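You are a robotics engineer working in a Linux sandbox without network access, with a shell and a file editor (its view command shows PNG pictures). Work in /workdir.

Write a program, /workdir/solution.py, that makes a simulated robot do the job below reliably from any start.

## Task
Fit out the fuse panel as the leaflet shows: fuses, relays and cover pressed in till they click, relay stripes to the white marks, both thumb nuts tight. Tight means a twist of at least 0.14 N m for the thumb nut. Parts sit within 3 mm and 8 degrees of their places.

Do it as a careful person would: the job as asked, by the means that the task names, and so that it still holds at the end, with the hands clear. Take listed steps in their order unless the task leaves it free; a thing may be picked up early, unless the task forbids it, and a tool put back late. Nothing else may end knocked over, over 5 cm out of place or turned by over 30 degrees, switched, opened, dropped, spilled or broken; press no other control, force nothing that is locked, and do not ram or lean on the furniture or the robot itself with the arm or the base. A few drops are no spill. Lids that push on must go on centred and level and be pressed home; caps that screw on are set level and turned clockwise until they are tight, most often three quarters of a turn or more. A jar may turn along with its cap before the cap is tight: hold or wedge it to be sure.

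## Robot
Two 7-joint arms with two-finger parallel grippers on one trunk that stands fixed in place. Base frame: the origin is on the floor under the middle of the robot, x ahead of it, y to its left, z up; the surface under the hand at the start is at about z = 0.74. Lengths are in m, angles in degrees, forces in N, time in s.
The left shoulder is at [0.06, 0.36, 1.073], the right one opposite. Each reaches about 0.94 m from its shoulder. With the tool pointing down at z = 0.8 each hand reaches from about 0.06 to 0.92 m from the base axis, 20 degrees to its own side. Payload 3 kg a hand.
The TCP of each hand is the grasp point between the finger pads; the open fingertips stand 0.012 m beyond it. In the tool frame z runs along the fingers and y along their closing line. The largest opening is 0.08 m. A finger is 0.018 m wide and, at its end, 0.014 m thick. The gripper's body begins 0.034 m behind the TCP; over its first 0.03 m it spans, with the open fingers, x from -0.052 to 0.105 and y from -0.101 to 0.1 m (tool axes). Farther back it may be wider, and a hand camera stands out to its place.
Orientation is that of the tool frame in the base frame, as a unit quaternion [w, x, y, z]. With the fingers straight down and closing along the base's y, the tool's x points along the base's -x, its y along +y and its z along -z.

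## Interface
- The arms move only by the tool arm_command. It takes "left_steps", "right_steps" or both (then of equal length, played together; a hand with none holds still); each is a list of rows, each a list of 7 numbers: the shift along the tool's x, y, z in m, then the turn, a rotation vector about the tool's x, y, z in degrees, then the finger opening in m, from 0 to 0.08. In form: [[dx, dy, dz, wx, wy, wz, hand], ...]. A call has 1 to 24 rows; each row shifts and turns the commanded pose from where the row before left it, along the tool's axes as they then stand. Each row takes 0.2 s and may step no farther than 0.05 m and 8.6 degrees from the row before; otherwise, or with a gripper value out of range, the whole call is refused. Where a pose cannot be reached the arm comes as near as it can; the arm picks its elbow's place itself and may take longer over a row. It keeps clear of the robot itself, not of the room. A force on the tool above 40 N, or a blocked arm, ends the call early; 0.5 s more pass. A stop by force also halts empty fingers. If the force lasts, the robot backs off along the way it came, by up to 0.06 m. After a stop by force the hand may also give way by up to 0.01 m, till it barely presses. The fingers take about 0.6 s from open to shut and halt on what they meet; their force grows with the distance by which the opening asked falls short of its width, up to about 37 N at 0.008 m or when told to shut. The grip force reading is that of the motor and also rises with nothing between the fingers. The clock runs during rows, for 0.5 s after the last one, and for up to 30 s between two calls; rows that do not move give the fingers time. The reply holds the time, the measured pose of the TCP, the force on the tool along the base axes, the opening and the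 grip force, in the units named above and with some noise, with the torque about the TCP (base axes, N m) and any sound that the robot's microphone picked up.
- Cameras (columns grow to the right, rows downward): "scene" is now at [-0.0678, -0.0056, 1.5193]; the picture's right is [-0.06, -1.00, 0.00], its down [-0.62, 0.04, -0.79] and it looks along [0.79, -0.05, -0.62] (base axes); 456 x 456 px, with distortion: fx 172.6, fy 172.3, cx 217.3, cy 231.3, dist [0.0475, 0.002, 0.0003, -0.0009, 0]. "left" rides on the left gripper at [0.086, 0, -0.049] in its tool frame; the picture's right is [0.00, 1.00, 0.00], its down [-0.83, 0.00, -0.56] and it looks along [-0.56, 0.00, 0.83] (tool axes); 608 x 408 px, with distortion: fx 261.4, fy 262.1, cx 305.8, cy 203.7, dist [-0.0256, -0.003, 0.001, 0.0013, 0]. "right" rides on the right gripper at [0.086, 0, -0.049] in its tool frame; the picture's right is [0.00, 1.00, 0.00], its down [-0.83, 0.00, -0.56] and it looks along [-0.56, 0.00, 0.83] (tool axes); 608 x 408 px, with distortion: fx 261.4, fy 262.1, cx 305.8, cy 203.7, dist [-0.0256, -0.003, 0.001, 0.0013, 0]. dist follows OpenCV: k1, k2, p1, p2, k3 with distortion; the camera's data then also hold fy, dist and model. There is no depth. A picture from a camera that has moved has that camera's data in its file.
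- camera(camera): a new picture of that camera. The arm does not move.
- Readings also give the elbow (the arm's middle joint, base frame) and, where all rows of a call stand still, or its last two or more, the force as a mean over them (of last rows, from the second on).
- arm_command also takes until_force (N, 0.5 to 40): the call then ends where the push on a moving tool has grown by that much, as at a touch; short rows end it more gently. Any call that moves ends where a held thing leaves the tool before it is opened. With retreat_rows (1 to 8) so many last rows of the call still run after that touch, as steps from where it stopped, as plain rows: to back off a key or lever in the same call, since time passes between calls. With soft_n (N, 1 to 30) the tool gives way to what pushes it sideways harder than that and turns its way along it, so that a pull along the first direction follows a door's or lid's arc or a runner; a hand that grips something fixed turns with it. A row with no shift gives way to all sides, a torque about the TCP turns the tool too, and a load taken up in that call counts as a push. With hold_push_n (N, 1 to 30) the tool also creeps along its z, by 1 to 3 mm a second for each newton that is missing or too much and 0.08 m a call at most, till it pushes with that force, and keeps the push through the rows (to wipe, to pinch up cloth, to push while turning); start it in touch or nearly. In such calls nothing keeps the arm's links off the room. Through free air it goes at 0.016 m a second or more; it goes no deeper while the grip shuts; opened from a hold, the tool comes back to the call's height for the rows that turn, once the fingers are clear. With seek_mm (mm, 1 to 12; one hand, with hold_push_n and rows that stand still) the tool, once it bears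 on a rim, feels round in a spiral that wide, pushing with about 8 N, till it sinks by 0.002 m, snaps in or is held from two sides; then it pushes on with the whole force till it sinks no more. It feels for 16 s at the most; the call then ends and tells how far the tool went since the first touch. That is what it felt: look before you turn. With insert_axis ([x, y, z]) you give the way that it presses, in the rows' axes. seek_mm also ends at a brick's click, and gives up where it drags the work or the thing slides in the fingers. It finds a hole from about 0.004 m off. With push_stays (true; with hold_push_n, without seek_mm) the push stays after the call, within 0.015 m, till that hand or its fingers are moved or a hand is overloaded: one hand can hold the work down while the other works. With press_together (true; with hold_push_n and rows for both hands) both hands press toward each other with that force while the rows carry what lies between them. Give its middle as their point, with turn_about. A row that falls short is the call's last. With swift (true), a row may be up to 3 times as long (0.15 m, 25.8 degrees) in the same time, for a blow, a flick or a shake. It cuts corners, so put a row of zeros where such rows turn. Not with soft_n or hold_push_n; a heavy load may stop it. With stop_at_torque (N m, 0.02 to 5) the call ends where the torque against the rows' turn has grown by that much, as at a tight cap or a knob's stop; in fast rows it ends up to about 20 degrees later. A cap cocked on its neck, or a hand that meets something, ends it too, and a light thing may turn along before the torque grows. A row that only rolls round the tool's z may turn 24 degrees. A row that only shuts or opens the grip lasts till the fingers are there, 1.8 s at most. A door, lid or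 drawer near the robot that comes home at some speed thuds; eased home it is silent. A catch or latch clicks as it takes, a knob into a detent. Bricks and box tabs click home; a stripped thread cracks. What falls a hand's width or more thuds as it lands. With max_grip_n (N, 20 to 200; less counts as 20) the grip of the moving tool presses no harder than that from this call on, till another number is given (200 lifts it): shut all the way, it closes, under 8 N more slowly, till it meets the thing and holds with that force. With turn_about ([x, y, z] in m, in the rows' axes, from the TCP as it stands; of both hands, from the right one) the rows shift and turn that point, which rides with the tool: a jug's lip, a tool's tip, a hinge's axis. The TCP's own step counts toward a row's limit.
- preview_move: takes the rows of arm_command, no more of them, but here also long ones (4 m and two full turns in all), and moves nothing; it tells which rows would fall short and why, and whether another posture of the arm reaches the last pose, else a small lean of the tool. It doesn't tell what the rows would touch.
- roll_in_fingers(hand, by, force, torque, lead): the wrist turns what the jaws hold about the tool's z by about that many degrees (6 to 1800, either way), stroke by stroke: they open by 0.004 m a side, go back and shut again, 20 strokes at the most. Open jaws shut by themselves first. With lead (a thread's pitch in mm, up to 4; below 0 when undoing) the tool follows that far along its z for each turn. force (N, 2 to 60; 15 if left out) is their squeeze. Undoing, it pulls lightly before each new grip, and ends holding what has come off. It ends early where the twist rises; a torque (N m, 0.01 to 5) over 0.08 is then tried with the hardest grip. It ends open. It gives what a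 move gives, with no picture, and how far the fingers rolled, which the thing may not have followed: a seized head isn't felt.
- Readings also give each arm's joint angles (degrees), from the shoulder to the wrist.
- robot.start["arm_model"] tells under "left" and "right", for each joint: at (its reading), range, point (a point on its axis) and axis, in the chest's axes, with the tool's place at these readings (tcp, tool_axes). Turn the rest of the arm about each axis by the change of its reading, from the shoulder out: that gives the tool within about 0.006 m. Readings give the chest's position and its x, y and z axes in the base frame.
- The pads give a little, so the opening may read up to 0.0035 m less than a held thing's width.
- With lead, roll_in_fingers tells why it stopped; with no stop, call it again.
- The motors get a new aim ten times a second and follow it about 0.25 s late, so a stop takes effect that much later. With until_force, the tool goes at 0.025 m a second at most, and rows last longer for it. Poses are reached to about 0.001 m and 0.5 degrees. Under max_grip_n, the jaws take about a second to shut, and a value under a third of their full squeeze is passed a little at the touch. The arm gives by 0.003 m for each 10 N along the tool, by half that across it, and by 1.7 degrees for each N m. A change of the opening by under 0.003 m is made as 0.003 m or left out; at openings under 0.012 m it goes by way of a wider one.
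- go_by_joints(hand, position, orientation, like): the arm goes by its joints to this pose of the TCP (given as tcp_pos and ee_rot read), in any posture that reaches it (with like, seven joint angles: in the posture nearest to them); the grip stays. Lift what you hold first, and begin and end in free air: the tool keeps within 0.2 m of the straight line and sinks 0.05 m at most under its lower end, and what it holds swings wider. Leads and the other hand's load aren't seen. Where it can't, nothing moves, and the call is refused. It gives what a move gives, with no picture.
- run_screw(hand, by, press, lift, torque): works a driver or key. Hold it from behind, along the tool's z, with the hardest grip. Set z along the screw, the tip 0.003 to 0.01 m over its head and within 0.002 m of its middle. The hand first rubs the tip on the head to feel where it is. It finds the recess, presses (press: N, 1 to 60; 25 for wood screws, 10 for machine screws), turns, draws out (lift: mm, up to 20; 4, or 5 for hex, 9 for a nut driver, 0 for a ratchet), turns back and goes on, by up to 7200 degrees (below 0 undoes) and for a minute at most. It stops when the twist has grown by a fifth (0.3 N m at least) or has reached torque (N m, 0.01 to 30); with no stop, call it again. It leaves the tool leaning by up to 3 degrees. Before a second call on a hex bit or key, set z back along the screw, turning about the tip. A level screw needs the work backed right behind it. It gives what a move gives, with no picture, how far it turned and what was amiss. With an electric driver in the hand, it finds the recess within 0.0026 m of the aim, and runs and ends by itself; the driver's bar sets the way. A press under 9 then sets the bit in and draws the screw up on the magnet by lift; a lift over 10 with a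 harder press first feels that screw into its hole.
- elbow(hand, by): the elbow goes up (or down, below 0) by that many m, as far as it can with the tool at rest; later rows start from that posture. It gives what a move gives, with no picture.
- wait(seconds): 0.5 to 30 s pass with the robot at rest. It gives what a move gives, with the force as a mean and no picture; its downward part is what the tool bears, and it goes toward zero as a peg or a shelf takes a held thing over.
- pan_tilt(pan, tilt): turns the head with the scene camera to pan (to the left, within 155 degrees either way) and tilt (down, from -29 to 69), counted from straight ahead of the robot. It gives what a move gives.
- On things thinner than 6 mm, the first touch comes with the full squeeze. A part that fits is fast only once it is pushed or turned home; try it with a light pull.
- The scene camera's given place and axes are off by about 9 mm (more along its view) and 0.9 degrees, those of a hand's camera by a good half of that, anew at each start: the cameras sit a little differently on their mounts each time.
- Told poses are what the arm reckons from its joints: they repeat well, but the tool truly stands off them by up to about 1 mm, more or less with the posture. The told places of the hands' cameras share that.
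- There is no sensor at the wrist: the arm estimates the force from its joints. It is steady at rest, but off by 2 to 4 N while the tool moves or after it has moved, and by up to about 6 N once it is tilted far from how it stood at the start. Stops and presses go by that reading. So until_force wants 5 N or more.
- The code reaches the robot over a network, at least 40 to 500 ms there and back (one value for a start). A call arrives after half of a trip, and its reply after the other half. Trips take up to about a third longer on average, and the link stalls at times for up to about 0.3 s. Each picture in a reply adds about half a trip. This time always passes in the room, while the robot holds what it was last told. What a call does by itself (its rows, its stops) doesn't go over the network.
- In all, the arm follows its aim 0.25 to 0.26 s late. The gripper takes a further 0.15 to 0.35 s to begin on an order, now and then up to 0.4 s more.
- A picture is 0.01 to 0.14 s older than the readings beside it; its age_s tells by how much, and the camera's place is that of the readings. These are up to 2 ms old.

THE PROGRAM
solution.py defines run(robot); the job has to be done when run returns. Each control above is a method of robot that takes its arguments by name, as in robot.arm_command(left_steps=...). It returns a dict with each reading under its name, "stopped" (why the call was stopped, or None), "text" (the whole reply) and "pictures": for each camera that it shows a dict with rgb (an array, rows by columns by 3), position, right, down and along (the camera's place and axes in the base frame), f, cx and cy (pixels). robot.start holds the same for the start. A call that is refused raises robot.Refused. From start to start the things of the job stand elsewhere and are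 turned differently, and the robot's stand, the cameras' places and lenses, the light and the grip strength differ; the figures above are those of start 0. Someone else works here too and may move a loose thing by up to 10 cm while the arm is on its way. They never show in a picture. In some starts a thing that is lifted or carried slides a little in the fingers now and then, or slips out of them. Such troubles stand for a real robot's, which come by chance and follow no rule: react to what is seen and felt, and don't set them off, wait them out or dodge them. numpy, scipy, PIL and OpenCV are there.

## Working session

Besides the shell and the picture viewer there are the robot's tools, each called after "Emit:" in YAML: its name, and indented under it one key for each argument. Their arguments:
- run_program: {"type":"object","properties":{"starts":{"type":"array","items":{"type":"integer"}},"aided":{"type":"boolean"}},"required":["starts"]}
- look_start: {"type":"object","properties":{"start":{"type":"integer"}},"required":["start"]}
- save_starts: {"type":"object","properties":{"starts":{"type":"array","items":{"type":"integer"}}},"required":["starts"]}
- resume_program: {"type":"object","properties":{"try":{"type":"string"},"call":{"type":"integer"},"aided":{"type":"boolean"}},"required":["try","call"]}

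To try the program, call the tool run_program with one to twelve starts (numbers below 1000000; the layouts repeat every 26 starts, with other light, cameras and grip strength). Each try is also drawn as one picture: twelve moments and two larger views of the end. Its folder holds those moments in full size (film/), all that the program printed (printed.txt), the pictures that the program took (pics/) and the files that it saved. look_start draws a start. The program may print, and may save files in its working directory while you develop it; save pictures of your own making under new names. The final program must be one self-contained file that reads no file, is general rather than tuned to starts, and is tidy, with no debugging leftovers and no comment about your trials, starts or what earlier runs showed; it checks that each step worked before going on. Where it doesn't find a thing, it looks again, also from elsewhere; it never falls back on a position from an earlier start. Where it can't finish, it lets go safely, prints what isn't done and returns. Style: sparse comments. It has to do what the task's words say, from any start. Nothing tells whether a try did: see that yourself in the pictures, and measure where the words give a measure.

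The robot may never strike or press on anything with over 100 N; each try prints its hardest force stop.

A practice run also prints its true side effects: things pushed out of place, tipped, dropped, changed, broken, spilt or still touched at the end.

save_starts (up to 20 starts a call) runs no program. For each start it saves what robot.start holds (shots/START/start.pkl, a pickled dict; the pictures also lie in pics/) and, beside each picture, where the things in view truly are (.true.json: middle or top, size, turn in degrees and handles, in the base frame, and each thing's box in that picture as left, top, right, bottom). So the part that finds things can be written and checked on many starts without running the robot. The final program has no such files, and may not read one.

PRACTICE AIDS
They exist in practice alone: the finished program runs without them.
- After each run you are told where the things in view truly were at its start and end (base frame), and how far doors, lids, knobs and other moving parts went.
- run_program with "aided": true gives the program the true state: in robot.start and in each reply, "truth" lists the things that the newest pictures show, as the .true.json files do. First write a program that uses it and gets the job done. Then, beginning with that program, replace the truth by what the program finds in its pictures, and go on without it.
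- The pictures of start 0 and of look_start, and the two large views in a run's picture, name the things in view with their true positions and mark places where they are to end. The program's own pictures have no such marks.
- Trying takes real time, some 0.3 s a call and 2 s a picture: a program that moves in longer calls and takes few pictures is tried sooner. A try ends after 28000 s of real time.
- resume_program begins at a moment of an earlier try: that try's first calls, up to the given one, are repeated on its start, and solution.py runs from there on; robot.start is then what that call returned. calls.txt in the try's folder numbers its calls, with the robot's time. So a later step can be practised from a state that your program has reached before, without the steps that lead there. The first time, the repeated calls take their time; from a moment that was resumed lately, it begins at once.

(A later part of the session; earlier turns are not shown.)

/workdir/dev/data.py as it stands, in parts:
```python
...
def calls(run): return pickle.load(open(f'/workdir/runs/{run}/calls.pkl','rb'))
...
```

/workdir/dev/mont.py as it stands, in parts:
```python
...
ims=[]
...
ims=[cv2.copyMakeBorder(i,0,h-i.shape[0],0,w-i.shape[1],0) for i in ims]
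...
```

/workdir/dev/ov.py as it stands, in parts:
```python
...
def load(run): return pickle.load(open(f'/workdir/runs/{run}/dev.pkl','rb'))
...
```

Emit:
run_program:
  starts: [148,149,150,151,152,153,154,155,173]

```text
start 148: the program ran to its end; ended at 1978 s after 1207 calls; force stops 0; side effects: none; picture: runs/041_start148/film.png
truly, at the start (base frame, m): copper link middle [0.6, -0.133, 0.755], turned -3.0 degrees; green fuse middle [0.48, 0.232, 0.744], turned -78.0 degrees; yellow fuse middle [0.399, 0.197, 0.744], turned 112.0 degrees; orange fuse middle [0.524, 0.451, 0.744], turned -126.0 degrees; yellow fuse middle [0.503, 0.291, 0.744], turned -60.0 degrees; blue fuse middle [0.692, 0.516, 0.744], turned 50.0 degrees; green fuse middle [0.838, 0.126, 0.744], turned 97.0 degrees; red fuse middle [0.763, 0.302, 0.744], turned 180.0 degrees; yellow fuse middle [0.643, 0.281, 0.744], turned 122.0 degrees; black relay middle [0.844, -0.153, 0.753], turned 88.0 degrees; blue relay middle [0.821, -0.053, 0.753], turned -94.0 degrees; black relay middle [0.425, -0.084, 0.753], turned -128.0 degrees; brown relay middle [0.519, 0.076, 0.753], turned 180.0 degrees; thumb nut middle [0.783, -0.261, 0.746], turned -9.0 degrees; thumb nut middle [0.843, -0.209, 0.746], turned -149.0 degrees; fuse cover middle [0.854, 0.458, 0.76], turned -58.0 degrees
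truly, at the end (base frame, m): copper link middle [0.665, -0.016, 0.77], turned -90.0 degrees; green fuse middle [0.631, 0.202, 0.779], turned 90.0 degrees; yellow fuse middle [0.631, 0.136, 0.779], turned 90.0 degrees; orange fuse middle [0.631, 0.158, 0.779], turned 90.0 degrees; yellow fuse middle [0.631, 0.18, 0.779], turned -90.0 degrees; blue fuse middle [0.631, 0.114, 0.779], turned 90.0 degrees; green fuse middle [0.631, 0.092, 0.779], turned -90.0 degrees; red fuse middle [0.631, 0.07, 0.779], turned 90.0 degrees; yellow fuse middle [0.631, 0.048, 0.778], turned -90.0 degrees; black relay middle [0.708, 0.103, 0.778], turned -90.0 degrees; blue relay middle [0.708, 0.153, 0.778], turned -90.0 degrees; black relay middle [0.708, 0.203, 0.778], turned -90.0 degrees; brown relay middle [0.708, 0.053, 0.778], turned -90.0 degrees; thumb nut middle [0.639, -0.017, 0.778], turned 55.0 degrees; thumb nut middle [0.691, -0.017, 0.778], turned 58.0 degrees; fuse cover middle [0.63, 0.125, 0.781], turned -90.0 degrees
The panel is fitted out.

start 149: the program ran to its end; ended at 2142 s after 1100 calls; force stops 0; side effects: none; picture: runs/041_start149/film.png
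truly, at the start (base frame, m): copper link middle [0.569, -0.235, 0.755], turned -12.0 degrees; green fuse middle [0.762, -0.02, 0.748], turned -160.0 degrees; yellow fuse middle [0.688, 0.187, 0.745], turned -31.0 degrees; orange fuse middle [0.606, 0.429, 0.744], turned -76.0 degrees; yellow fuse middle [0.79, 0.201, 0.744], turned 18.0 degrees; blue fuse middle [0.673, 0.413, 0.744], turned 52.0 degrees; green fuse middle [0.537, 0.166, 0.744], turned -108.0 degrees; red fuse middle [0.743, 0.443, 0.744], turned 167.0 degrees; yellow fuse middle [0.413, 0.288, 0.744], turned -45.0 degrees; black relay middle [0.493, -0.067, 0.753], turned -155.0 degrees; blue relay middle [0.849, -0.271, 0.753], turned 172.0 degrees; black relay middle [0.469, -0.38, 0.753], turned -93.0 degrees; brown relay middle [0.82, -0.351, 0.753], turned 4.0 degrees; thumb nut middle [0.794, -0.276, 0.746], turned 56.0 degrees; thumb nut middle [0.503, -0.008, 0.746], turned 150.0 degrees; fuse cover middle [0.847, 0.295, 0.76], turned 156.0 degrees
truly, at the end (base frame, m): copper link middle [0.666, -0.117, 0.77], turned -91.0 degrees; green fuse middle [0.63, -0.008, 0.779], turned 90.0 degrees; yellow fuse middle [0.63, 0.036, 0.778], turned -90.0 degrees; orange fuse middle [0.63, 0.058, 0.778], turned 90.0 degrees; yellow fuse middle [0.631, -0.052, 0.779], turned 90.0 degrees; blue fuse middle [0.631, 0.014, 0.779], turned 90.0 degrees; green fuse middle [0.63, 0.102, 0.778], turned -90.0 degrees; red fuse middle [0.631, -0.03, 0.779], turned 90.0 degrees; yellow fuse middle [0.631, 0.08, 0.779], turned 90.0 degrees; black relay middle [0.708, 0.003, 0.778], turned -90.0 degrees; blue relay middle [0.708, 0.053, 0.778], turned -90.0 degrees; black relay middle [0.708, 0.103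, 0.778], turned -90.0 degrees; brown relay middle [0.708, -0.047, 0.778], turned -90.0 degrees; thumb nut middle [0.691, -0.117, 0.778], turned 134.0 degrees; thumb nut middle [0.639, -0.117, 0.778], turned 123.0 degrees; fuse cover middle [0.63, 0.025, 0.781], turned 90.0 degrees
The panel is fitted out.

start 150: the program ran to its end; ended at 1873 s after 1111 calls; force stops 0; side effects: none; picture: runs/041_start150/film.png
truly, at the start (base frame, m): copper link middle [0.486, -0.249, 0.755], turned -30.0 degrees; green fuse middle [0.602, 0.384, 0.744], turned -41.0 degrees; yellow fuse middle [0.765, 0.012, 0.748], turned 102.0 degrees; orange fuse middle [0.552, 0.106, 0.744], turned 136.0 degrees; yellow fuse middle [0.511, -0.079, 0.744], turned -153.0 degrees; blue fuse middle [0.689, 0.374, 0.744], turned 158.0 degrees; green fuse middle [0.517, -0.018, 0.744], turned -16.0 degrees; red fuse middle [0.827, 0.121, 0.744], turned -114.0 degrees; yellow fuse middle [0.499, 0.045, 0.744], turned 2.0 degrees; black relay middle [0.481, -0.139, 0.753], turned -147.0 degrees; blue relay middle [0.573, -0.236, 0.753], turned -98.0 degrees; black relay middle [0.573, -0.293, 0.753], turned 96.0 degrees; brown relay middle [0.822, -0.275, 0.753], turned -30.0 degrees; thumb nut middle [0.82, -0.149, 0.746], turned 52.0 degrees; thumb nut middle [0.74, -0.468, 0.746], turned 43.0 degrees; fuse cover middle [0.831, 0.298, 0.76], turned 60.0 degrees
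truly, at the end (base frame, m): copper link middle [0.666, -0.166, 0.77], turned -90.0 degrees; green fuse middle [0.63, 0.052, 0.779], turned 90.0 degrees; yellow fuse middle [0.631, -0.102, 0.778], turned -90.0 degrees; orange fuse middle [0.631, 0.008, 0.778], turned 90.0 degrees; yellow fuse middle [0.631, -0.014, 0.779], turned -90.0 degrees; blue fuse middle [0.631, -0.036, 0.779], turned 90.0 degrees; green fuse middle [0.63, -0.058, 0.779], turned 90.0 degrees; red fuse middle [0.63, -0.08, 0.778], turned 90.0 degrees; yellow fuse middle [0.631, 0.03, 0.779], turned 90.0 degrees; black relay middle [0.708, 0.053, 0.778], turned -90.0 degrees; blue relay middle [0.708, 0.003, 0.778], turned -90.0 degrees; black relay middle [0.708, -0.047, 0.778], turned -90.0 degrees; brown relay middle [0.708, -0.097, 0.778], turned -90.0 degrees; thumb nut middle [0.639, -0.167, 0.778], turned -163.0 degrees; thumb nut middle [0.691, -0.167, 0.778], turned -155.0 degrees; fuse cover middle [0.63, -0.025, 0.781], turned 90.0 degrees
The panel is fitted out.

start 151: the program ran to its end; ended at 1958 s after 1093 calls; force stops 0; side effects: none; picture: runs/041_start151/film.png
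truly, at the start (base frame, m): copper link middle [0.56, -0.245, 0.755], turned -18.0 degrees; green fuse middle [0.504, -0.07, 0.744], turned 164.0 degrees; yellow fuse middle [0.487, 0.295, 0.744], turned 167.0 degrees; orange fuse middle [0.717, 0.294, 0.744], turned -77.0 degrees; yellow fuse middle [0.799, 0.082, 0.747], turned 7.0 degrees; blue fuse middle [0.691, 0.191, 0.747], turned 4.0 degrees; green fuse middle [0.776, 0.017, 0.752], turned -116.0 degrees; red fuse middle [0.763, 0.188, 0.744], turned -62.0 degrees; yellow fuse middle [0.692, 0.459, 0.744], turned 112.0 degrees; black relay middle [0.57, -0.388, 0.753], turned -67.0 degrees; blue relay middle [0.8, -0.471, 0.753], turned -150.0 degrees; black relay middle [0.789, -0.214, 0.753], turned 74.0 degrees; brown relay middle [0.546, -0.147, 0.753], turned -54.0 degrees; thumb nut middle [0.783, -0.156, 0.746], turned -48.0 degrees; thumb nut middle [0.648, -0.417, 0.746], turned -167.0 degrees; fuse cover middle [0.828, 0.378, 0.76], turned -72.0 degrees
truly, at the end (base frame, m): copper link middle [0.665, -0.117, 0.77], turned -90.0 degrees; green fuse middle [0.631, -0.008, 0.779], turned -90.0 degrees; yellow fuse middle [0.631, 0.036, 0.779], turned 90.0 degrees; orange fuse middle [0.631, 0.058, 0.779], turned 90.0 degrees; yellow fuse middle [0.631, -0.052, 0.779], turned 90.0 degrees; blue fuse middle [0.631, 0.014, 0.779], turned 90.0 degrees; green fuse middle [0.631, 0.102, 0.778], turned 90.0 degrees; red fuse middle [0.631, -0.03, 0.779], turned 90.0 degrees; yellow fuse middle [0.631, 0.08, 0.779], turned 90.0 degrees; black relay middle [0.708, 0.003, 0.778], turned -90.0 degrees; blue relay middle [0.708, 0.053, 0.778], turned -90.0 degrees; black relay middle [0.708, 0.103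, 0.778], turned -90.0 degrees; brown relay middle [0.708, -0.047, 0.778], turned -90.0 degrees; thumb nut middle [0.639, -0.117, 0.778], turned 64.0 degrees; thumb nut middle [0.691, -0.117, 0.778], turned -18.0 degrees; fuse cover middle [0.63, 0.025, 0.781], turned -90.0 degrees
The panel is fitted out.

start 152: the program ran to its end; ended at 1808 s after 1133 calls; force stops 0; side effects: none; picture: runs/041_start152/film.png
truly, at the start (base frame, m): copper link middle [0.529, -0.301, 0.755], turned -9.0 degrees; green fuse middle [0.694, 0.174, 0.763], turned 81.0 degrees; yellow fuse middle [0.463, 0.209, 0.744], turned 160.0 degrees; orange fuse middle [0.761, 0.147, 0.744], turned -22.0 degrees; yellow fuse middle [0.482, 0.266, 0.744], turned 156.0 degrees; blue fuse middle [0.547, 0.029, 0.744], turned -165.0 degrees; green fuse middle [0.54, 0.387, 0.744], turned 165.0 degrees; red fuse middle [0.495, 0.045, 0.744], turned 77.0 degrees; yellow fuse middle [0.64, 0.13, 0.744], turned 108.0 degrees; black relay middle [0.599, -0.483, 0.753], turned -61.0 degrees; blue relay middle [0.645, -0.255, 0.756], turned -167.0 degrees; black relay middle [0.386, -0.083, 0.753], turned 25.0 degrees; brown relay middle [0.821, -0.109, 0.753], turned 93.0 degrees; thumb nut middle [0.779, -0.208, 0.746], turned 67.0 degrees; thumb nut middle [0.865, -0.355, 0.746], turned -128.0 degrees; fuse cover middle [0.893, 0.214, 0.76], turned 41.0 degrees
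truly, at the end (base frame, m): copper link middle [0.665, -0.167, 0.77], turned -90.0 degrees; green fuse middle [0.631, -0.058, 0.779], turned 90.0 degrees; yellow fuse middle [0.631, 0.03, 0.779], turned 90.0 degrees; orange fuse middle [0.631, 0.008, 0.778], turned -90.0 degrees; yellow fuse middle [0.63, -0.014, 0.779], turned 90.0 degrees; blue fuse middle [0.631, -0.036, 0.779], turned -90.0 degrees; green fuse middle [0.631, 0.052, 0.779], turned 90.0 degrees; red fuse middle [0.631, -0.08, 0.779], turned 90.0 degrees; yellow fuse middle [0.631, -0.102, 0.778], turned 90.0 degrees; black relay middle [0.708, -0.047, 0.778], turned -90.0 degrees; blue relay middle [0.708, 0.003, 0.778], turned -90.0 degrees; black relay middle [0.708, 0.053, 0.778], turned -90.0 degrees; brown relay middle [0.708, -0.097, 0.778], turned -90.0 degrees; thumb nut middle [0.639, -0.167, 0.778], turned -137.0 degrees; thumb nut middle [0.691, -0.167, 0.778], turned 99.0 degrees; fuse cover middle [0.63, -0.025, 0.781], turned -90.0 degrees
The panel is fitted out.

start 153: the program ran to its end; ended at 2660 s after 1606 calls; force stops 0; side effects: none; picture: runs/041_start153/film.png
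truly, at the start (base frame, m): copper link middle [0.444, -0.146, 0.755], turned 15.0 degrees; green fuse middle [0.511, 0.095, 0.744], turned -10.0 degrees; yellow fuse middle [0.436, 0.37, 0.744], turned -134.0 degrees; orange fuse middle [0.623, 0.213, 0.745], turned 80.0 degrees; yellow fuse middle [0.791, 0.232, 0.744], turned -180.0 degrees; blue fuse middle [0.545, 0.23, 0.744], turned 137.0 degrees; green fuse middle [0.515, 0.362, 0.744], turned 47.0 degrees; red fuse middle [0.842, 0.32, 0.744], turned -34.0 degrees; yellow fuse middle [0.799, 0.138, 0.748], turned 9.0 degrees; black relay middle [0.792, -0.281, 0.753], turned 174.0 degrees; blue relay middle [0.764, -0.084, 0.753], turned 5.0 degrees; black relay middle [0.791, -0.185, 0.753], turned -105.0 degrees; brown relay middle [0.759, 0.064, 0.757], turned -161.0 degrees; thumb nut middle [0.668, -0.372, 0.746], turned 105.0 degrees; thumb nut middle [0.81, -0.015, 0.746], turned 171.0 degrees; fuse cover middle [0.759, 0.359, 0.76], turned -89.0 degrees
truly, at the end (base frame, m): copper link middle [0.666, -0.067, 0.77], turned -90.0 degrees; green fuse middle [0.631, 0.152, 0.779], turned 90.0 degrees; yellow fuse middle [0.631, 0.13, 0.779], turned 90.0 degrees; orange fuse middle [0.631, 0.108, 0.778], turned 90.0 degrees; yellow fuse middle [0.631, -0.002, 0.779], turned 90.0 degrees; blue fuse middle [0.631, 0.064, 0.779], turned 90.0 degrees; green fuse middle [0.631, 0.042, 0.778], turned 90.0 degrees; red fuse middle [0.631, 0.02, 0.779], turned -90.0 degrees; yellow fuse middle [0.631, 0.086, 0.779], turned -90.0 degrees; black relay middle [0.707, 0.153, 0.778], turned -90.0 degrees; blue relay middle [0.708, 0.103, 0.778], turned -90.0 degrees; black relay middle [0.708, 0.053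, 0.778], turned -90.0 degrees; brown relay middle [0.708, 0.003, 0.778], turned -90.0 degrees; thumb nut middle [0.639, -0.067, 0.778], turned -93.0 degrees; thumb nut middle [0.691, -0.067, 0.778], turned 83.0 degrees; fuse cover middle [0.63, 0.075, 0.781], turned -90.0 degrees
The panel is fitted out.

start 154: the program ran to its end; ended at 1973 s after 1103 calls; force stops 0; side effects: none; picture: runs/041_start154/film.png
truly, at the start (base frame, m): copper link middle [0.587, -0.298, 0.755], turned -7.0 degrees; green fuse middle [0.513, -0.047, 0.744], turned -84.0 degrees; yellow fuse middle [0.605, 0.401, 0.744], turned -141.0 degrees; orange fuse middle [0.404, 0.008, 0.744], turned 78.0 degrees; yellow fuse middle [0.774, 0.042, 0.749], turned -180.0 degrees; blue fuse middle [0.713, 0.144, 0.746], turned -56.0 degrees; green fuse middle [0.662, 0.121, 0.744], turned -50.0 degrees; red fuse middle [0.566, 0.107, 0.744], turned 86.0 degrees; yellow fuse middle [0.456, 0.248, 0.744], turned 77.0 degrees; black relay middle [0.825, -0.27, 0.753], turned -111.0 degrees; blue relay middle [0.477, -0.108, 0.753], turned 53.0 degrees; black relay middle [0.496, -0.203, 0.753], turned 71.0 degrees; brown relay middle [0.788, -0.033, 0.76], turned -5.0 degrees; thumb nut middle [0.492, -0.399, 0.746], turned -119.0 degrees; thumb nut middle [0.597, -0.4, 0.746], turned 125.0 degrees; fuse cover middle [0.88, 0.323, 0.76], turned -57.0 degrees
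truly, at the end (base frame, m): copper link middle [0.665, -0.167, 0.77], turned -90.0 degrees; green fuse middle [0.631, 0.052, 0.779], turned -90.0 degrees; yellow fuse middle [0.631, -0.014, 0.779], turned 90.0 degrees; orange fuse middle [0.631, 0.008, 0.779], turned 90.0 degrees; yellow fuse middle [0.631, -0.102, 0.779], turned 90.0 degrees; blue fuse middle [0.631, -0.036, 0.779], turned -90.0 degrees; green fuse middle [0.631, -0.058, 0.779], turned 90.0 degrees; red fuse middle [0.631, -0.08, 0.779], turned 90.0 degrees; yellow fuse middle [0.631, 0.03, 0.779], turned 90.0 degrees; black relay middle [0.708, -0.047, 0.778], turned -90.0 degrees; blue relay middle [0.708, 0.003, 0.778], turned -90.0 degrees; black relay middle [0.708, 0.053, 0.778], turned -90.0 degrees; brown relay middle [0.708, -0.097, 0.778], turned -90.0 degrees; thumb nut middle [0.639, -0.167, 0.778], turned 43.0 degrees; thumb nut middle [0.691, -0.167, 0.778], turned -80.0 degrees; fuse cover middle [0.63, -0.025, 0.781], turned -90.0 degrees
The panel is fitted out.

start 155: the program ran to its end; ended at 2665 s after 1520 calls; force stops 1, the hardest at 40 N; side effects: none; picture: runs/041_start155/film.png
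truly, at the start (base frame, m): copper link middle [0.59, -0.244, 0.755], turned -15.0 degrees; green fuse middle [0.705, 0.243, 0.745], turned -105.0 degrees; yellow fuse middle [0.594, 0.21, 0.747], turned 90.0 degrees; orange fuse middle [0.622, 0.498, 0.744], turned 124.0 degrees; yellow fuse middle [0.568, 0.123, 0.744], turned -77.0 degrees; blue fuse middle [0.499, 0.194, 0.744], turned 149.0 degrees; green fuse middle [0.476, 0.113, 0.744], turned -145.0 degrees; red fuse middle [0.575, 0.411, 0.746], turned 172.0 degrees; yellow fuse middle [0.476, 0.306, 0.744], turned 11.0 degrees; black relay middle [0.901, -0.23, 0.753], turned -152.0 degrees; blue relay middle [0.826, -0.009, 0.753], turned -37.0 degrees; black relay middle [0.517, -0.125, 0.753], turned 73.0 degrees; brown relay middle [0.596, -0.147, 0.753], turned -1.0 degrees; thumb nut middle [0.546, 0.03, 0.746], turned 147.0 degrees; thumb nut middle [0.671, -0.131, 0.746], turned -134.0 degrees; fuse cover middle [0.809, 0.373, 0.76], turned -80.0 degrees
truly, at the end (base frame, m): copper link middle [0.665, -0.066, 0.77], turned -90.0 degrees; green fuse middle [0.631, 0.042, 0.778], turned 90.0 degrees; yellow fuse middle [0.631, -0.002, 0.778], turned 90.0 degrees; orange fuse middle [0.631, 0.108, 0.778], turned 90.0 degrees; yellow fuse middle [0.631, 0.086, 0.778], turned -90.0 degrees; blue fuse middle [0.631, 0.064, 0.778], turned 90.0 degrees; green fuse middle [0.631, 0.152, 0.778], turned 90.0 degrees; red fuse middle [0.631, 0.02, 0.778], turned -90.0 degrees; yellow fuse middle [0.631, 0.13, 0.778], turned 90.0 degrees; black relay middle [0.708, 0.053, 0.778], turned -90.0 degrees; blue relay middle [0.708, 0.103, 0.778], turned -90.0 degrees; black relay middle [0.708, 0.153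, 0.778], turned -90.0 degrees; brown relay middle [0.708, 0.003, 0.778], turned -90.0 degrees; thumb nut middle [0.639, -0.067, 0.778], turned -171.0 degrees; thumb nut middle [0.691, -0.067, 0.778], turned -22.0 degrees; fuse cover middle [0.63, 0.075, 0.781], turned -90.0 degrees
The panel is fitted out.

start 173: the program ran to its end; ended at 2244 s after 1435 calls; force stops 0; side effects: none; picture: runs/041_start173/film.png
truly, at the start (base frame, m): copper link middle [0.592, -0.203, 0.755], turned 1.0 degrees; green fuse middle [0.894, 0.304, 0.744], turned -157.0 degrees; yellow fuse middle [0.685, 0.229, 0.744], turned 118.0 degrees; orange fuse middle [0.452, 0.177, 0.744], turned -96.0 degrees; yellow fuse middle [0.616, 0.216, 0.745], turned 80.0 degrees; blue fuse middle [0.538, 0.073, 0.744], turned -103.0 degrees; green fuse middle [0.47, 0.073, 0.744], turned 123.0 degrees; red fuse middle [0.753, 0.196, 0.75], turned -44.0 degrees; yellow fuse middle [0.721, 0.481, 0.744], turned 77.0 degrees; black relay middle [0.543, -0.391, 0.753], turned -78.0 degrees; blue relay middle [0.459, -0.096, 0.753], turned -55.0 degrees; black relay middle [0.51, -0.255, 0.753], turned 130.0 degrees; brown relay middle [0.742, -0.146, 0.753], turned -5.0 degrees; thumb nut middle [0.695, -0.443, 0.746], turned -168.0 degrees; fuse cover middle [0.76, 0.34, 0.76], turned -90.0 degrees; link rest middle [0.592, -0.203, 0.747], turned -89.0 degrees
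truly, at the end (base frame, m): copper link middle [0.665, -0.066, 0.77], turned -90.0 degrees; green fuse middle [0.63, 0.042, 0.779], turned 90.0 degrees; yellow fuse middle [0.631, 0.086, 0.778], turned 90.0 degrees; orange fuse middle [0.631, 0.108, 0.778], turned -90.0 degrees; yellow fuse middle [0.631, -0.002, 0.779], turned 90.0 degrees; blue fuse middle [0.631, 0.064, 0.779], turned -90.0 degrees; green fuse middle [0.631, 0.152, 0.778], turned 90.0 degrees; red fuse middle [0.631, 0.02, 0.779], turned 90.0 degrees; yellow fuse middle [0.631, 0.13, 0.779], turned 90.0 degrees; black relay middle [0.708, 0.153, 0.778], turned -90.0 degrees; blue relay middle [0.708, 0.103, 0.778], turned -90.0 degrees; black relay middle [0.708, 0.053, 0.778], turned -90.0 degrees; brown relay middle [0.708, 0.003, 0.778], turned -90.0 degrees; thumb nut middle [0.639, -0.067, 0.778], turned -20.0 degrees; thumb nut middle [0.691, -0.067, 0.778], turned -17.0 degrees; fuse cover middle [0.63, 0.075, 0.781], turned 90.0 degrees
The panel is fitted out.
```

```bash
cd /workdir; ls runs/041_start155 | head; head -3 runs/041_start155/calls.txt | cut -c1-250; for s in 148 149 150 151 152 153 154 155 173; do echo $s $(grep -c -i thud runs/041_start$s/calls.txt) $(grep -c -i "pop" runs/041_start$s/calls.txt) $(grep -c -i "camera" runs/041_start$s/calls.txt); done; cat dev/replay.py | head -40
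```

```text
calls.txt
film
film.png
pics
printed.txt
solution.py
1 1.3 s arm_command
2 2.2 s arm_command
3 4.4 s go_by_joints
148 0 0 139
149 0 0 118
150 0 0 120
151 0 0 121
152 0 0 113
153 0 0 149
154 0 0 121
155 0 0 150
173 0 0 173
"""views and a calibrated bench from the png+json pictures of an unaided run"""
import sys,json,glob,pickle,os,types,numpy as np,cv2
src=''.join(open(f).read() for f in sorted(glob.glob('/workdir/src/*.py')))
exec(compile(src,'solution','exec'),globals())
from PIL import Image
def pic(run,name):
    j=json.load(open(f'/workdir/runs/{run}/pics/{name}.json')); j['rgb']=np.array(Image.open(f'/workdir/runs/{run}/pics/{name}.png').convert('RGB')); return j
def names(run):
    return sorted((f.split('/')[-1][:-4] for f in glob.glob(f'/workdir/runs/{run}/pics/*t.png')),key=lambda n:int(n.split('_')[0]))
MOUNT=frame(np.c_[[0,1,0],[-.8268,0,-.5625],[-.5625,0,.8268]],[.0861,0,-.0485])
class Replay:
    def __init__(s,run,start=None):
        s.run=run; s.names=names(run); s.cams={}
        for side in('left','right'):
            p=pic(run,'000_'+side)
            if start is not None:
                w,x,y,z=start[side+'_ee_rot']; tool=frame(Rotation.from_quat([x,y,z,w]).as_matrix(),start[side+'_tcp_pos'])
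            else: tool=placement(p)@inverse(MOUNT)
            s.cams[side]=Camera(p,tool)
        first=[n for n in s.names if not n.startswith('000')][:12]
        views=[s.view(n) for n in first]
        for c in s.cams.values(): c.balance(views[:6])
        panel,_=Overhead(views[:6],TABLE,cell=.005).locate(PANEL_MARKS,0,span(40,2.5))
        panel=calibrate(views,panel); s.bench=Bench(panel,panel[2,3]); s.bench.find_stands(views); s.first=views
    def view(s,n,opening=.08):
        if isinstance(n,int): n=next(m for m in s.names if int(m.split('_')[0])==n)
        return View(pic(s.run,n),s.cams[n.split('_')[1]],opening)
    def between(s,a,b): return [s.view(n) for n in s.names if a<=int(n.split('_')[0])<=b]
def show(p): return f'{p.kind.name} {spot(p.pose).round(4)} z-axis {p.pose[:3,2].round(2)} merit {p.merit:.2f}'
def overlay(views,parts,boxes=None,out='/workdir/tmp/o.png',half=.05,centre=None):
    tiles=[]
    for v in views:
        c=spot(parts[0].pose) if centre is None else centre; uv=v.project(c); k=200/(half/v.grain(c)); M=np.array([[-k,0,200+k*uv[0]],[0,-k,200+k*uv[1]]])
        im=cv2.warpAffine(np.uint8(255*v.rgb[...,::-1]),M,(400,400),flags=cv2.INTER_CUBIC)
        for p,col in zip(parts,[(255,0,255),(255,255,0),(0,255,0),(0,0,255)]):
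            for q in v.project(p.kind.shape.outline(p.pose[None],spot(v.pose))[2]): cv2.circle(im,tuple(np.int32(M@np.r_[q,1])),1,col,-1)
        if boxes is not None:
            for q in v.project(boxes.corners().reshape(-1,3)): cv2.circle(im,tuple(np.int32(M@np.r_[q,1])),2,(255,0,0),-1)
        tiles.append(im)
    while len(tiles)%min(4,len(tiles)): tiles.append(0*tiles[0])
```

View /workdir/runs/041_start155/film.png

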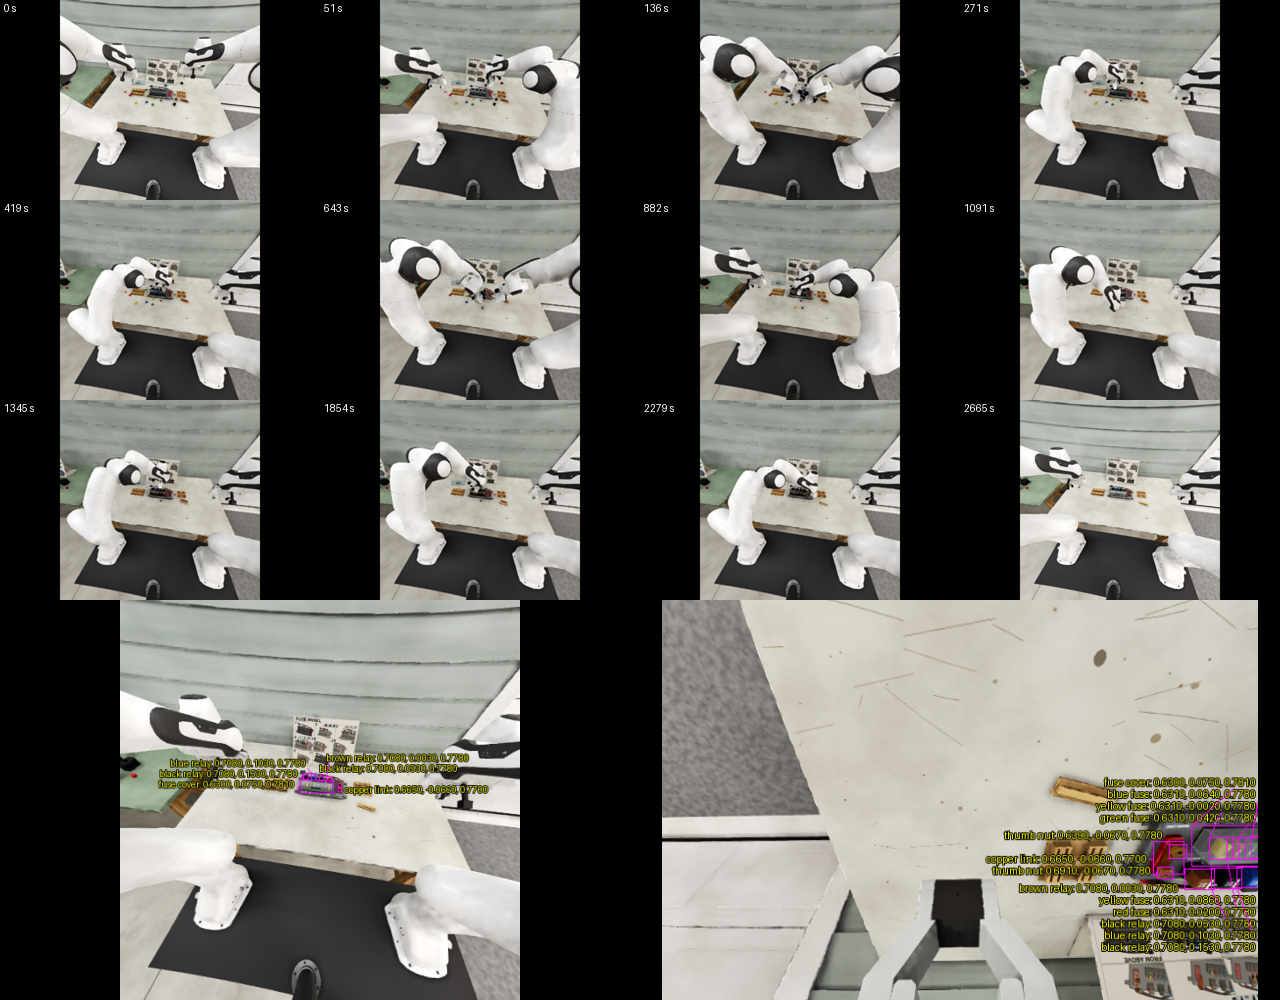

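```bash
cd /workdir; grep -v -E "^[0-9]+ [0-9.]+ s (arm_command|go_by_joints|camera)$" runs/041_start155/calls.txt | head -20; cat > dev/cams.py <<'EOF'
"""cams.py run [from]: where the pictures of an unaided run were taken"""
import sys,json,glob,numpy as np
run=sys.argv[1]; a=int(sys.argv[2]) if sys.argv[2:] else 0
C=[l.split() for l in open(f'/workdir/runs/{run}/calls.txt')]; T=[(int(c[0]),float(c[1])) for c in C if c[3]=='camera']
N=sorted((f for f in glob.glob(f'/workdir/runs/{run}/pics/*t.json') if not f.split('/')[-1].startswith('000')),key=lambda f:int(f.split('/')[-1].split('_')[0]))
out=[]
for f,(c,t) in zip(N,T):
    j=json.load(open(f)); p,al,dn=(np.array(j[k]) for k in('position','along','down'))
    z=.83*al-.56*dn; x=-.56*al-.83*dn; tcp=p-.086*x+.049*z
    n=f.split('/')[-1][:-5]
    if int(n.split('_')[0])>=a: out.append(f"{n[:-3] if 'left' in n else n[:-4]}@{c}/{t:.0f}s {tcp[0]:.2f},{tcp[1]:.2f},{tcp[2]:.3f}")
print(' | '.join(out))
EOF
dev/py dev/cams.py 041_start155; echo; dev/py dev/cams.py 041_start153
```

```text
007_l@6/7s 0.52,0.14,1.014 | 010_l@9/10s 0.60,0.42,1.014 | 014_l@12/14s 0.76,0.27,0.985 | 019_r@16/22s 0.52,-0.14,1.014 | 023_r@19/26s 0.60,-0.42,1.013 | 026_r@22/30s 0.76,-0.27,0.984 | 031_l@26/37s 0.69,0.12,0.916 | 035_l@29/40s 0.65,0.03,0.954 | 039_l@32/46s 0.59,0.03,0.916 | 044_r@36/52s 0.69,-0.04,0.917 | 047_r@39/55s 0.65,0.05,0.953 | 051_r@42/61s 0.59,0.05,0.917 | 055_r@45/94s 0.50,-0.13,0.848 | 059_r@48/99s 0.52,-0.14,0.848 | 064_r@52/108s 0.52,-0.12,0.799 | 075_r@61/122s 0.48,-0.00,0.870 | 087_l@71/142s 0.48,0.02,0.885 | 092_l@75/149s 0.71,0.15,0.826 | 105_r@86/168s 0.79,-0.02,0.842 | 109_r@89/173s 0.80,-0.00,0.845 | 115_l@94/186s 0.80,0.01,0.809 | 133_l@110/213s 0.44,0.01,0.855 | 137_l@113/218s 0.47,0.00,0.855 | 142_r@118/228s 0.44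,0.00,0.808 | 153_r@127/244s 0.48,-0.00,0.871 | 164_l@137/264s 0.48,0.03,0.879 | 169_l@141/272s 0.71,0.10,0.824 | 181_r@152/291s 0.88,-0.25,0.842 | 184_r@155/297s 0.88,-0.23,0.846 | 189_r@159/305s 0.88,-0.24,0.805 | 198_r@168/319s 0.48,-0.00,0.880 | 210_l@178/339s 0.48,0.03,0.885 | 214_l@182/346s 0.71,0.05,0.826 | 226_r@193/364s 0.58,-0.16,0.848 | 229_r@196/369s 0.60,-0.15,0.848 | 234_r@200/375s 0.60,-0.15,0.805 | 243_r@209/388s 0.48,-0.00,0.871 | 254_l@219/407s 0.48,0.02,0.881 | 258_l@223/415s 0.71,0.00,0.825 | 265_l@229/423s 0.71,0.00,0.800 | 272_l@236/435s 0.69,0.25,0.845 | 275_l@239/440s 0.72,0.24,0.845 | 280_l@243/445s 0.70,0.23,0.798 | 297_l@259/470s 0.47,0.12,0.845 | 300_l@262/476s 0.49,0.13,0.845 | 304_l@266/484s 0.47,0.11,0.797 | 322_l@278/504s 0.48,0.00,0.870 | 333_r@288/523s 0.48,-0.02,0.880 | 337_r@292/531s 0.63,0.15,0.826 | 349_l@303/548s 0.47,0.32,0.845 | 352_l@306/553s 0.50,0.32,0.840 | 356_l@310/557s 0.48,0.31,0.797 | 365_l@319/570s 0.48,0.00,0.870 | 376_r@329/589s 0.48,-0.02,0.881 | 380_r@333/597s 0.63,0.13,0.826 | 392_l@344/615s 0.61,0.49,0.845 | 395_l@347/620s 0.63,0.51,0.845 | 399_l@351/624s 0.62,0.50,0.798 | 408_l@360/638s 0.48,0.00,0.869 | 419_r@370/657s 0.48,-0.02,0.881 | 423_r@374/664s 0.63,0.11,0.826 | 435_l@385/682s 0.57,0.14,0.845 | 438_l@388/687s 0.55,0.13,0.845 | 442_l@392/696s 0.55,0.13,0.801 | 458_l@407/720s 0.59,0.23,0.848 | 461_l@410/725s 0.61,0.22,0.848 | 465_l@414/732s 0.59,0.23,0.801 | 482_r@430/759s 0.45,-0.10,0.841 | 485_r@433/764s 0.47,-0.09,0.840 | 489_r@437/772s 0.45,-0.09,0.801 | 500_r@447/789s 0.48,-0.00,0.870 | 511_l@457/808s 0.48,0.03,0.879 | 515_l@461/816s 0.63,0.09,0.827 | 525_l@471/830s 0.52,0.20,0.845 | 528_l@474/835s 0.49,0.20,0.845 | 533_l@478/840s 0.50,0.20,0.798 | 542_l@487/854s 0.48,0.00,0.869 | 552_r@497/874s 0.48,-0.02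,0.880 | 556_r@501/881s 0.63,0.06,0.826 | 567_r@511/896s 0.46,-0.01,0.841 | 570_r@514/901s 0.44,-0.00,0.840 | 575_l@519/909s 0.44,-0.00,0.799 | 584_l@528/924s 0.48,0.00,0.869 | 595_r@538/944s 0.48,-0.02,0.880 | 599_r@542/951s 0.63,0.04,0.826 | 610_l@553/968s 0.56,0.41,0.847 | 613_l@556/973s 0.58,0.43,0.847 | 618_l@560/980s 0.58,0.42,0.803 | 633_l@575/1003s 0.46,0.00,0.847 | 636_l@578/1008s 0.47,-0.02,0.847 | 641_r@583/1018s 0.45,-0.01,0.801 | 653_r@593/1035s 0.48,-0.00,0.871 | 663_l@603/1056s 0.48,0.03,0.879 | 667_l@607/1063s 0.63,0.02,0.826 | 677_l@617/1077s 0.47,0.09,0.847 | 680_l@620/1082s 0.44,0.09,0.847 | 684_l@624/1087s 0.45,0.08,0.798 | 696_l@634/1104s 0.48,0.00,0.869 | 706_r@644/1124s 0.48,-0.02,0.879 | 710_r@648/1131s 0.63,-0.00,0.825 | 720_r@658/1146s 0.59,-0.26,0.850 | 724_r@661/1151s 0.58,-0.24,0.850 | 804_r@739/1291s 0.59,-0.24,0.813 | 815_r@750/1306s 0.53,-0.25,0.914 | 818_r@753/1311s 0.62,-0.29,0.914 | 821_r@756/1314s 0.59,-0.25,0.849 | 824_r@759/1319s 0.57,-0.25,0.850 | 904_r@837/1459s 0.58,-0.24,0.811 | 915_r@848/1476s 0.53,-0.24,0.911 | 918_r@851/1481s 0.61,-0.29,0.911 | 921_r@854/1483s 0.59,-0.25,0.853 | 924_r@857/1488s 0.57,-0.24,0.853 | 1011_r@942/1643s 0.50,-0.21,0.852 | 1014_r@945/1648s 0.53,-0.21,0.852 | 1021_l@951/1658s 0.40,0.15,0.979 | 1024_l@954/1663s 0.46,0.43,0.997 | 1027_l@957/1666s 0.75,0.44,0.974 | 1030_l@960/1670s 0.52,0.15,1.019 | 1033_l@963/1673s 0.60,0.43,1.019 | 1036_l@966/1676s 0.76,0.27,0.991 | 1040_r@970/1684s 0.39,-0.15,0.972 | 1043_r@973/1687s 0.46,-0.43,0.991 | 1046_r@976/1691s 0.75,-0.44,0.968 | 1049_r@979/1695s 0.51,-0.14,1.013 | 1052_r@982/1699s 0.59,-0.42,1.013 | 1055_r@985/1703s 0.76,-0.27,0.985 | 1059_l@989/1710s 0.70,0.13,0.921 | 1062_l@992/1713s 0.65,0.03,0.959 | 1065_l@995/1719s 0.59,0.04,0.920 | 1069_r@999/1725s 0.69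,-0.04,0.915 | 1072_r@1002/1728s 0.65,0.06,0.954 | 1075_r@1005/1734s 0.60,0.06,0.915 | 1079_r@1008/1763s 0.57,-0.24,0.836 | 1082_r@1011/1768s 0.58,-0.26,0.836 | 1168_r@1096/1921s 0.58,-0.29,0.837 | 1171_r@1099/1926s 0.60,-0.30,0.836 | 1251_r@1177/2064s 0.59,-0.28,0.798 | 1260_r@1186/2080s 0.66,-0.07,0.809 | 1273_r@1199/2099s 0.53,0.02,0.843 | 1276_r@1202/2104s 0.56,0.02,0.843 | 1281_l@1207/2114s 0.55,0.03,0.799 | 1291_l@1217/2130s 0.64,-0.07,0.810 | 1387_r@1311/2298s 0.66,-0.14,0.843 | 1390_r@1314/2303s 0.68,-0.14,0.843 | 1394_r@1318/2310s 0.67,-0.13,0.800 | 1404_r@1328/2327s 0.69,-0.07,0.811 | 1491_l@1414/2490s 0.72,0.38,0.908 | 1494_l@1417/2494s 0.81,0.43,0.923 | 1573_l@1495/2636s 0.80,0.40,0.813 | 1583_l@1505/2652s 0.63,0.10,0.839

007_l@6/8s 0.52,0.14,1.013 | 011_l@9/12s 0.60,0.42,1.013 | 014_l@12/15s 0.76,0.26,0.985 | 019_r@16/22s 0.52,-0.14,1.014 | 023_r@19/24s 0.60,-0.42,1.014 | 026_r@22/28s 0.76,-0.27,0.986 | 031_l@26/36s 0.69,0.12,0.917 | 035_l@29/39s 0.64,0.03,0.953 | 039_l@32/44s 0.59,0.03,0.916 | 044_r@36/50s 0.69,-0.04,0.917 | 047_r@39/53s 0.65,0.06,0.954 | 051_r@42/58s 0.59,0.06,0.917 | 056_l@46/94s 0.78,0.15,0.833 | 060_l@49/99s 0.79,0.12,0.837 | 076_l@62/184s 0.79,0.13,0.833 | 081_l@66/190s 0.80,0.10,0.836 | 086_l@70/201s 0.80,0.12,0.804 | 099_l@81/248s 0.76,0.10,0.898 | 102_l@84/253s 0.80,0.18,0.898 | 105_l@87/256s 0.78,0.14,0.829 | 109_l@90/261s 0.78,0.13,0.830 | 122_l@101/313s 0.78,0.11,0.830 | 125_l@104/318s 0.78,0.12,0.829 | 138_l@115/371s 0.78,0.11,0.829 | 141_l@118/376s 0.78,0.10,0.830 | 147_l@123/392s 0.80,0.10,0.802 | 165_r@139/445s 0.76,-0.28,0.850 | 168_r@142/449s 0.80,-0.30,0.856 | 172_r@146/456s 0.79,-0.28,0.799 | 182_r@155/469s 0.48,-0.00,0.870 | 192_l@165/487s 0.48,0.02,0.887 | 197_l@169/494s 0.70,0.15,0.827 | 208_r@180/511s 0.73,-0.10,0.850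 | 211_r@183/515s 0.77,-0.10,0.856 | 216_r@187/523s 0.76,-0.08,0.814 | 231_r@202/545s 0.43,0.07,0.857 | 235_r@205/549s 0.40,0.05,0.851 | 239_r@209/555s 0.41,0.08,0.799 | 248_r@218/569s 0.48,0.00,0.871 | 259_l@228/587s 0.48,0.02,0.887 | 263_l@232/594s 0.71,0.10,0.828 | 275_r@243/611s 0.76,-0.20,0.850 | 279_r@247/616s 0.80,-0.19,0.856 | 285_r@253/626s 0.79,-0.21,0.799 | 295_r@263/639s 0.48,-0.00,0.879 | 306_l@273/658s 0.48,0.02,0.890 | 310_l@277/665s 0.71,0.05,0.825 | 320_l@287/677s 0.76,0.07,0.846 | 324_l@290/682s 0.75,0.05,0.846 | 329_l@295/693s 0.75,0.05,0.824 | 345_l@311/716s 0.43,0.10,0.843 | 349_l@314/721s 0.41,0.09,0.843 | 354_r@319/729s 0.41,0.09,0.808 | 363_r@328/743s 0.48,0.00,0.870 | 374_l@338/762s 0.48,0.02,0.879 | 378_l@342/769s 0.71,0.00,0.826 | 384_l@348/776s 0.71,0.00,0.801 | 391_l@355/787s 0.51,0.11,0.833 | 394_l@358/791s 0.49,0.09,0.833 | 398_l@362/800s 0.51,0.10,0.799 | 408_l@371/812s 0.48,0.00,0.870 | 418_r@381/831s 0.48,-0.02,0.880 | 422_r@385/838s 0.63,0.15,0.827 | 434_l@396/855s 0.43,0.38,0.833 | 437_l@399/859s 0.46,0.39,0.829 | 441_l@403/867s 0.43,0.37,0.799 | 458_l@415/886s 0.48,-0.00,0.870 | 469_r@425/904s 0.48,-0.02,0.882 | 473_r@429/910s 0.63,0.13,0.828 | 484_l@440/928s 0.61,0.22,0.833 | 487_l@443/933s 0.63,0.23,0.832 | 492_l@447/938s 0.62,0.22,0.799 | 508_l@463/959s 0.46,0.10,0.833 | 511_l@466/964s 0.45,0.11,0.833 | 515_l@470/969s 0.45,0.10,0.798 | 526_l@480/984s 0.48,0.00,0.870 | 537_r@490/1002s 0.48,-0.02,0.880 | 541_r@494/1009s 0.63,0.11,0.826 | 552_l@505/1026s 0.79,0.23,0.832 | 557_l@510/1035s 0.80,0.24,0.832 | 564_l@516/1051s 0.80,0.23,0.799 | 580_l@532/1075s 0.45,0.01,0.834 | 583_l@535/1080s 0.46,0.01,0.834 | 588_r@540/1088s 0.45,0.00,0.799 | 598_r@549/1102s 0.48,-0.00,0.870 | 608_l@559/1120s 0.48,0.02,0.879 | 612_l@563/1127s 0.63,0.09,0.827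 | 622_l@573/1142s 0.55,0.24,0.832 | 625_l@576/1146s 0.54,0.22,0.833 | 629_l@580/1152s 0.54,0.23,0.798 | 639_l@589/1165s 0.48,-0.00,0.870 | 649_r@599/1183s 0.48,-0.02,0.880 | 653_r@603/1190s 0.63,0.06,0.826 | 664_l@614/1206s 0.50,0.35,0.833 | 667_l@617/1210s 0.51,0.37,0.833 | 671_l@621/1214s 0.51,0.36,0.799 | 681_l@630/1226s 0.48,-0.00,0.870 | 691_r@640/1244s 0.48,-0.02,0.881 | 695_r@644/1251s 0.63,0.04,0.828 | 706_l@655/1269s 0.83,0.32,0.832 | 709_l@658/1273s 0.84,0.33,0.833 | 714_l@663/1282s 0.83,0.32,0.799 | 732_l@680/1309s 0.47,0.00,0.834 | 735_l@683/1313s 0.45,0.01,0.834 | 740_r@688/1321s 0.45,-0.00,0.799 | 749_r@697/1336s 0.48,-0.00,0.870 | 759_l@707/1353s 0.48,0.02,0.878 | 764_l@711/1360s 0.63,0.02,0.826 | 774_l@721/1374s 0.45,0.11,0.834 | 777_l@724/1379s 0.44,0.10,0.834 | 781_l@728/1383s 0.44,0.10,0.799 | 792_l@738/1398s 0.48,-0.00,0.870 | 802_r@748/1416s 0.48,-0.02,0.880 | 806_r@752/1423s 0.63,-0.00,0.826 | 813_r@758/1430s 0.63,-0.00,0.801 | 820_r@765/1442s 0.44,-0.16,0.858 | 823_r@768/1446s 0.48,-0.15,0.853 | 902_r@846/1577s 0.44,-0.15,0.807 | 913_r@856/1592s 0.66,-0.07,0.805 | 926_r@869/1608s 0.78,-0.03,0.846 | 929_r@872/1612s 0.79,-0.00,0.850 | 935_l@878/1628s 0.79,-0.00,0.799 | 952_r@895/1658s 0.63,-0.37,0.846 | 955_r@898/1662s 0.67,-0.39,0.851 | 959_r@902/1668s 0.67,-0.37,0.800 | 970_r@912/1684s 0.64,-0.07,0.811 | 1052_r@993/1825s 0.49,-0.02,0.846 | 1055_r@996/1830s 0.45,-0.01,0.852 | 1060_l@1001/1838s 0.46,0.00,0.800 | 1071_l@1011/1854s 0.69,-0.07,0.810 | 1384_l@1321/2227s 0.71,0.36,0.910 | 1387_l@1324/2232s 0.78,0.41,0.910 | 1466_l@1402/2364s 0.76,0.38,0.812 | 1476_l@1412/2378s 0.63,0.10,0.840 | 1483_l@1419/2386s 0.63,0.10,0.840 | 1490_l@1426/2394s 0.63,0.10,0.840 | 1498_l@1433/2402s 0.63,0.10,0.840 | 1505_l@1440/2410s 0.63,0.10,0.840 | 1512_l@1447/2419s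 0.63,0.10,0.840 | 1518_l@1453/2427s 0.63,0.10,0.793 | 1522_l@1457/2431s 0.63,0.10,0.840 | 1529_l@1464/2439s 0.63,0.10,0.841 | 1536_l@1471/2448s 0.63,0.10,0.841 | 1543_l@1478/2456s 0.63,0.10,0.839 | 1550_l@1485/2464s 0.63,0.10,0.840 | 1565_r@1500/2489s 0.44,-0.06,0.926 | 1568_r@1503/2493s 0.53,0.00,0.910 | 1648_l@1582/2632s 0.46,-0.00,0.812 | 1658_l@1592/2647s 0.63,0.10,0.840
```

```bash
cd /workdir; cat dev/mont.py; cat > dev/pm.py <<'EOF'
"""pm.py run n...: montage of an unaided run's pictures"""
import sys,glob,cv2,numpy as np,os
run=sys.argv[1]; ims=[]; W=int(os.environ.get('W',400)); crop=float(os.environ.get('CROP',1))
for n in sys.argv[2:]:
    f=glob.glob(f'/workdir/runs/{run}/pics/{int(n):03d}_*t.png')[0]; im=cv2.imread(f)[::-1,::-1]; h,w=im.shape[:2]; a,b=int(h*(1-crop)/2),int(w*(1-crop)/2)
    im=cv2.resize(im[a:h-a,b:w-b],(W,W*h//w),interpolation=cv2.INTER_CUBIC); cv2.putText(im,n,(3,14),0,.5,(255,0,255),1); ims.append(im)
c=1600//W
while len(ims)%c: ims.append(0*ims[0])
cv2.imwrite('/workdir/tmp/o.png',np.vstack([np.hstack(ims[i:i+c]) for i in range(0,len(ims),c)]))
EOF
CROP=.7 dev/py dev/pm.py 041_start155 720 724 804 815 818 821 824 904 915 921 1011 1014 1079 1082 1168 1251
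```

```text
import sys,cv2,numpy as np
out,cols,scale=sys.argv[1],int(sys.argv[2]),float(sys.argv[3])
ims=[]
for f in sys.argv[4:]:
    im=cv2.imread(f)
    if '/pics/' in f and 'scene' not in f: im=im[::-1,::-1].copy()
    im=cv2.resize(im,None,fx=scale,fy=scale,interpolation=cv2.INTER_CUBIC if scale>=1 else cv2.INTER_AREA)
    cv2.putText(im,f.split('/')[-1][:-4],(3,14),0,0.5,(255,0,255),1)
    ims.append(im)
h=max(i.shape[0] for i in ims);w=max(i.shape[1] for i in ims)
ims=[cv2.copyMakeBorder(i,0,h-i.shape[0],0,w-i.shape[1],0) for i in ims]
while len(ims)%cols: ims.append(np.zeros_like(ims[0]))
cv2.imwrite(out,np.vstack([np.hstack(ims[i:i+cols]) for i in range(0,len(ims),cols)]))
```

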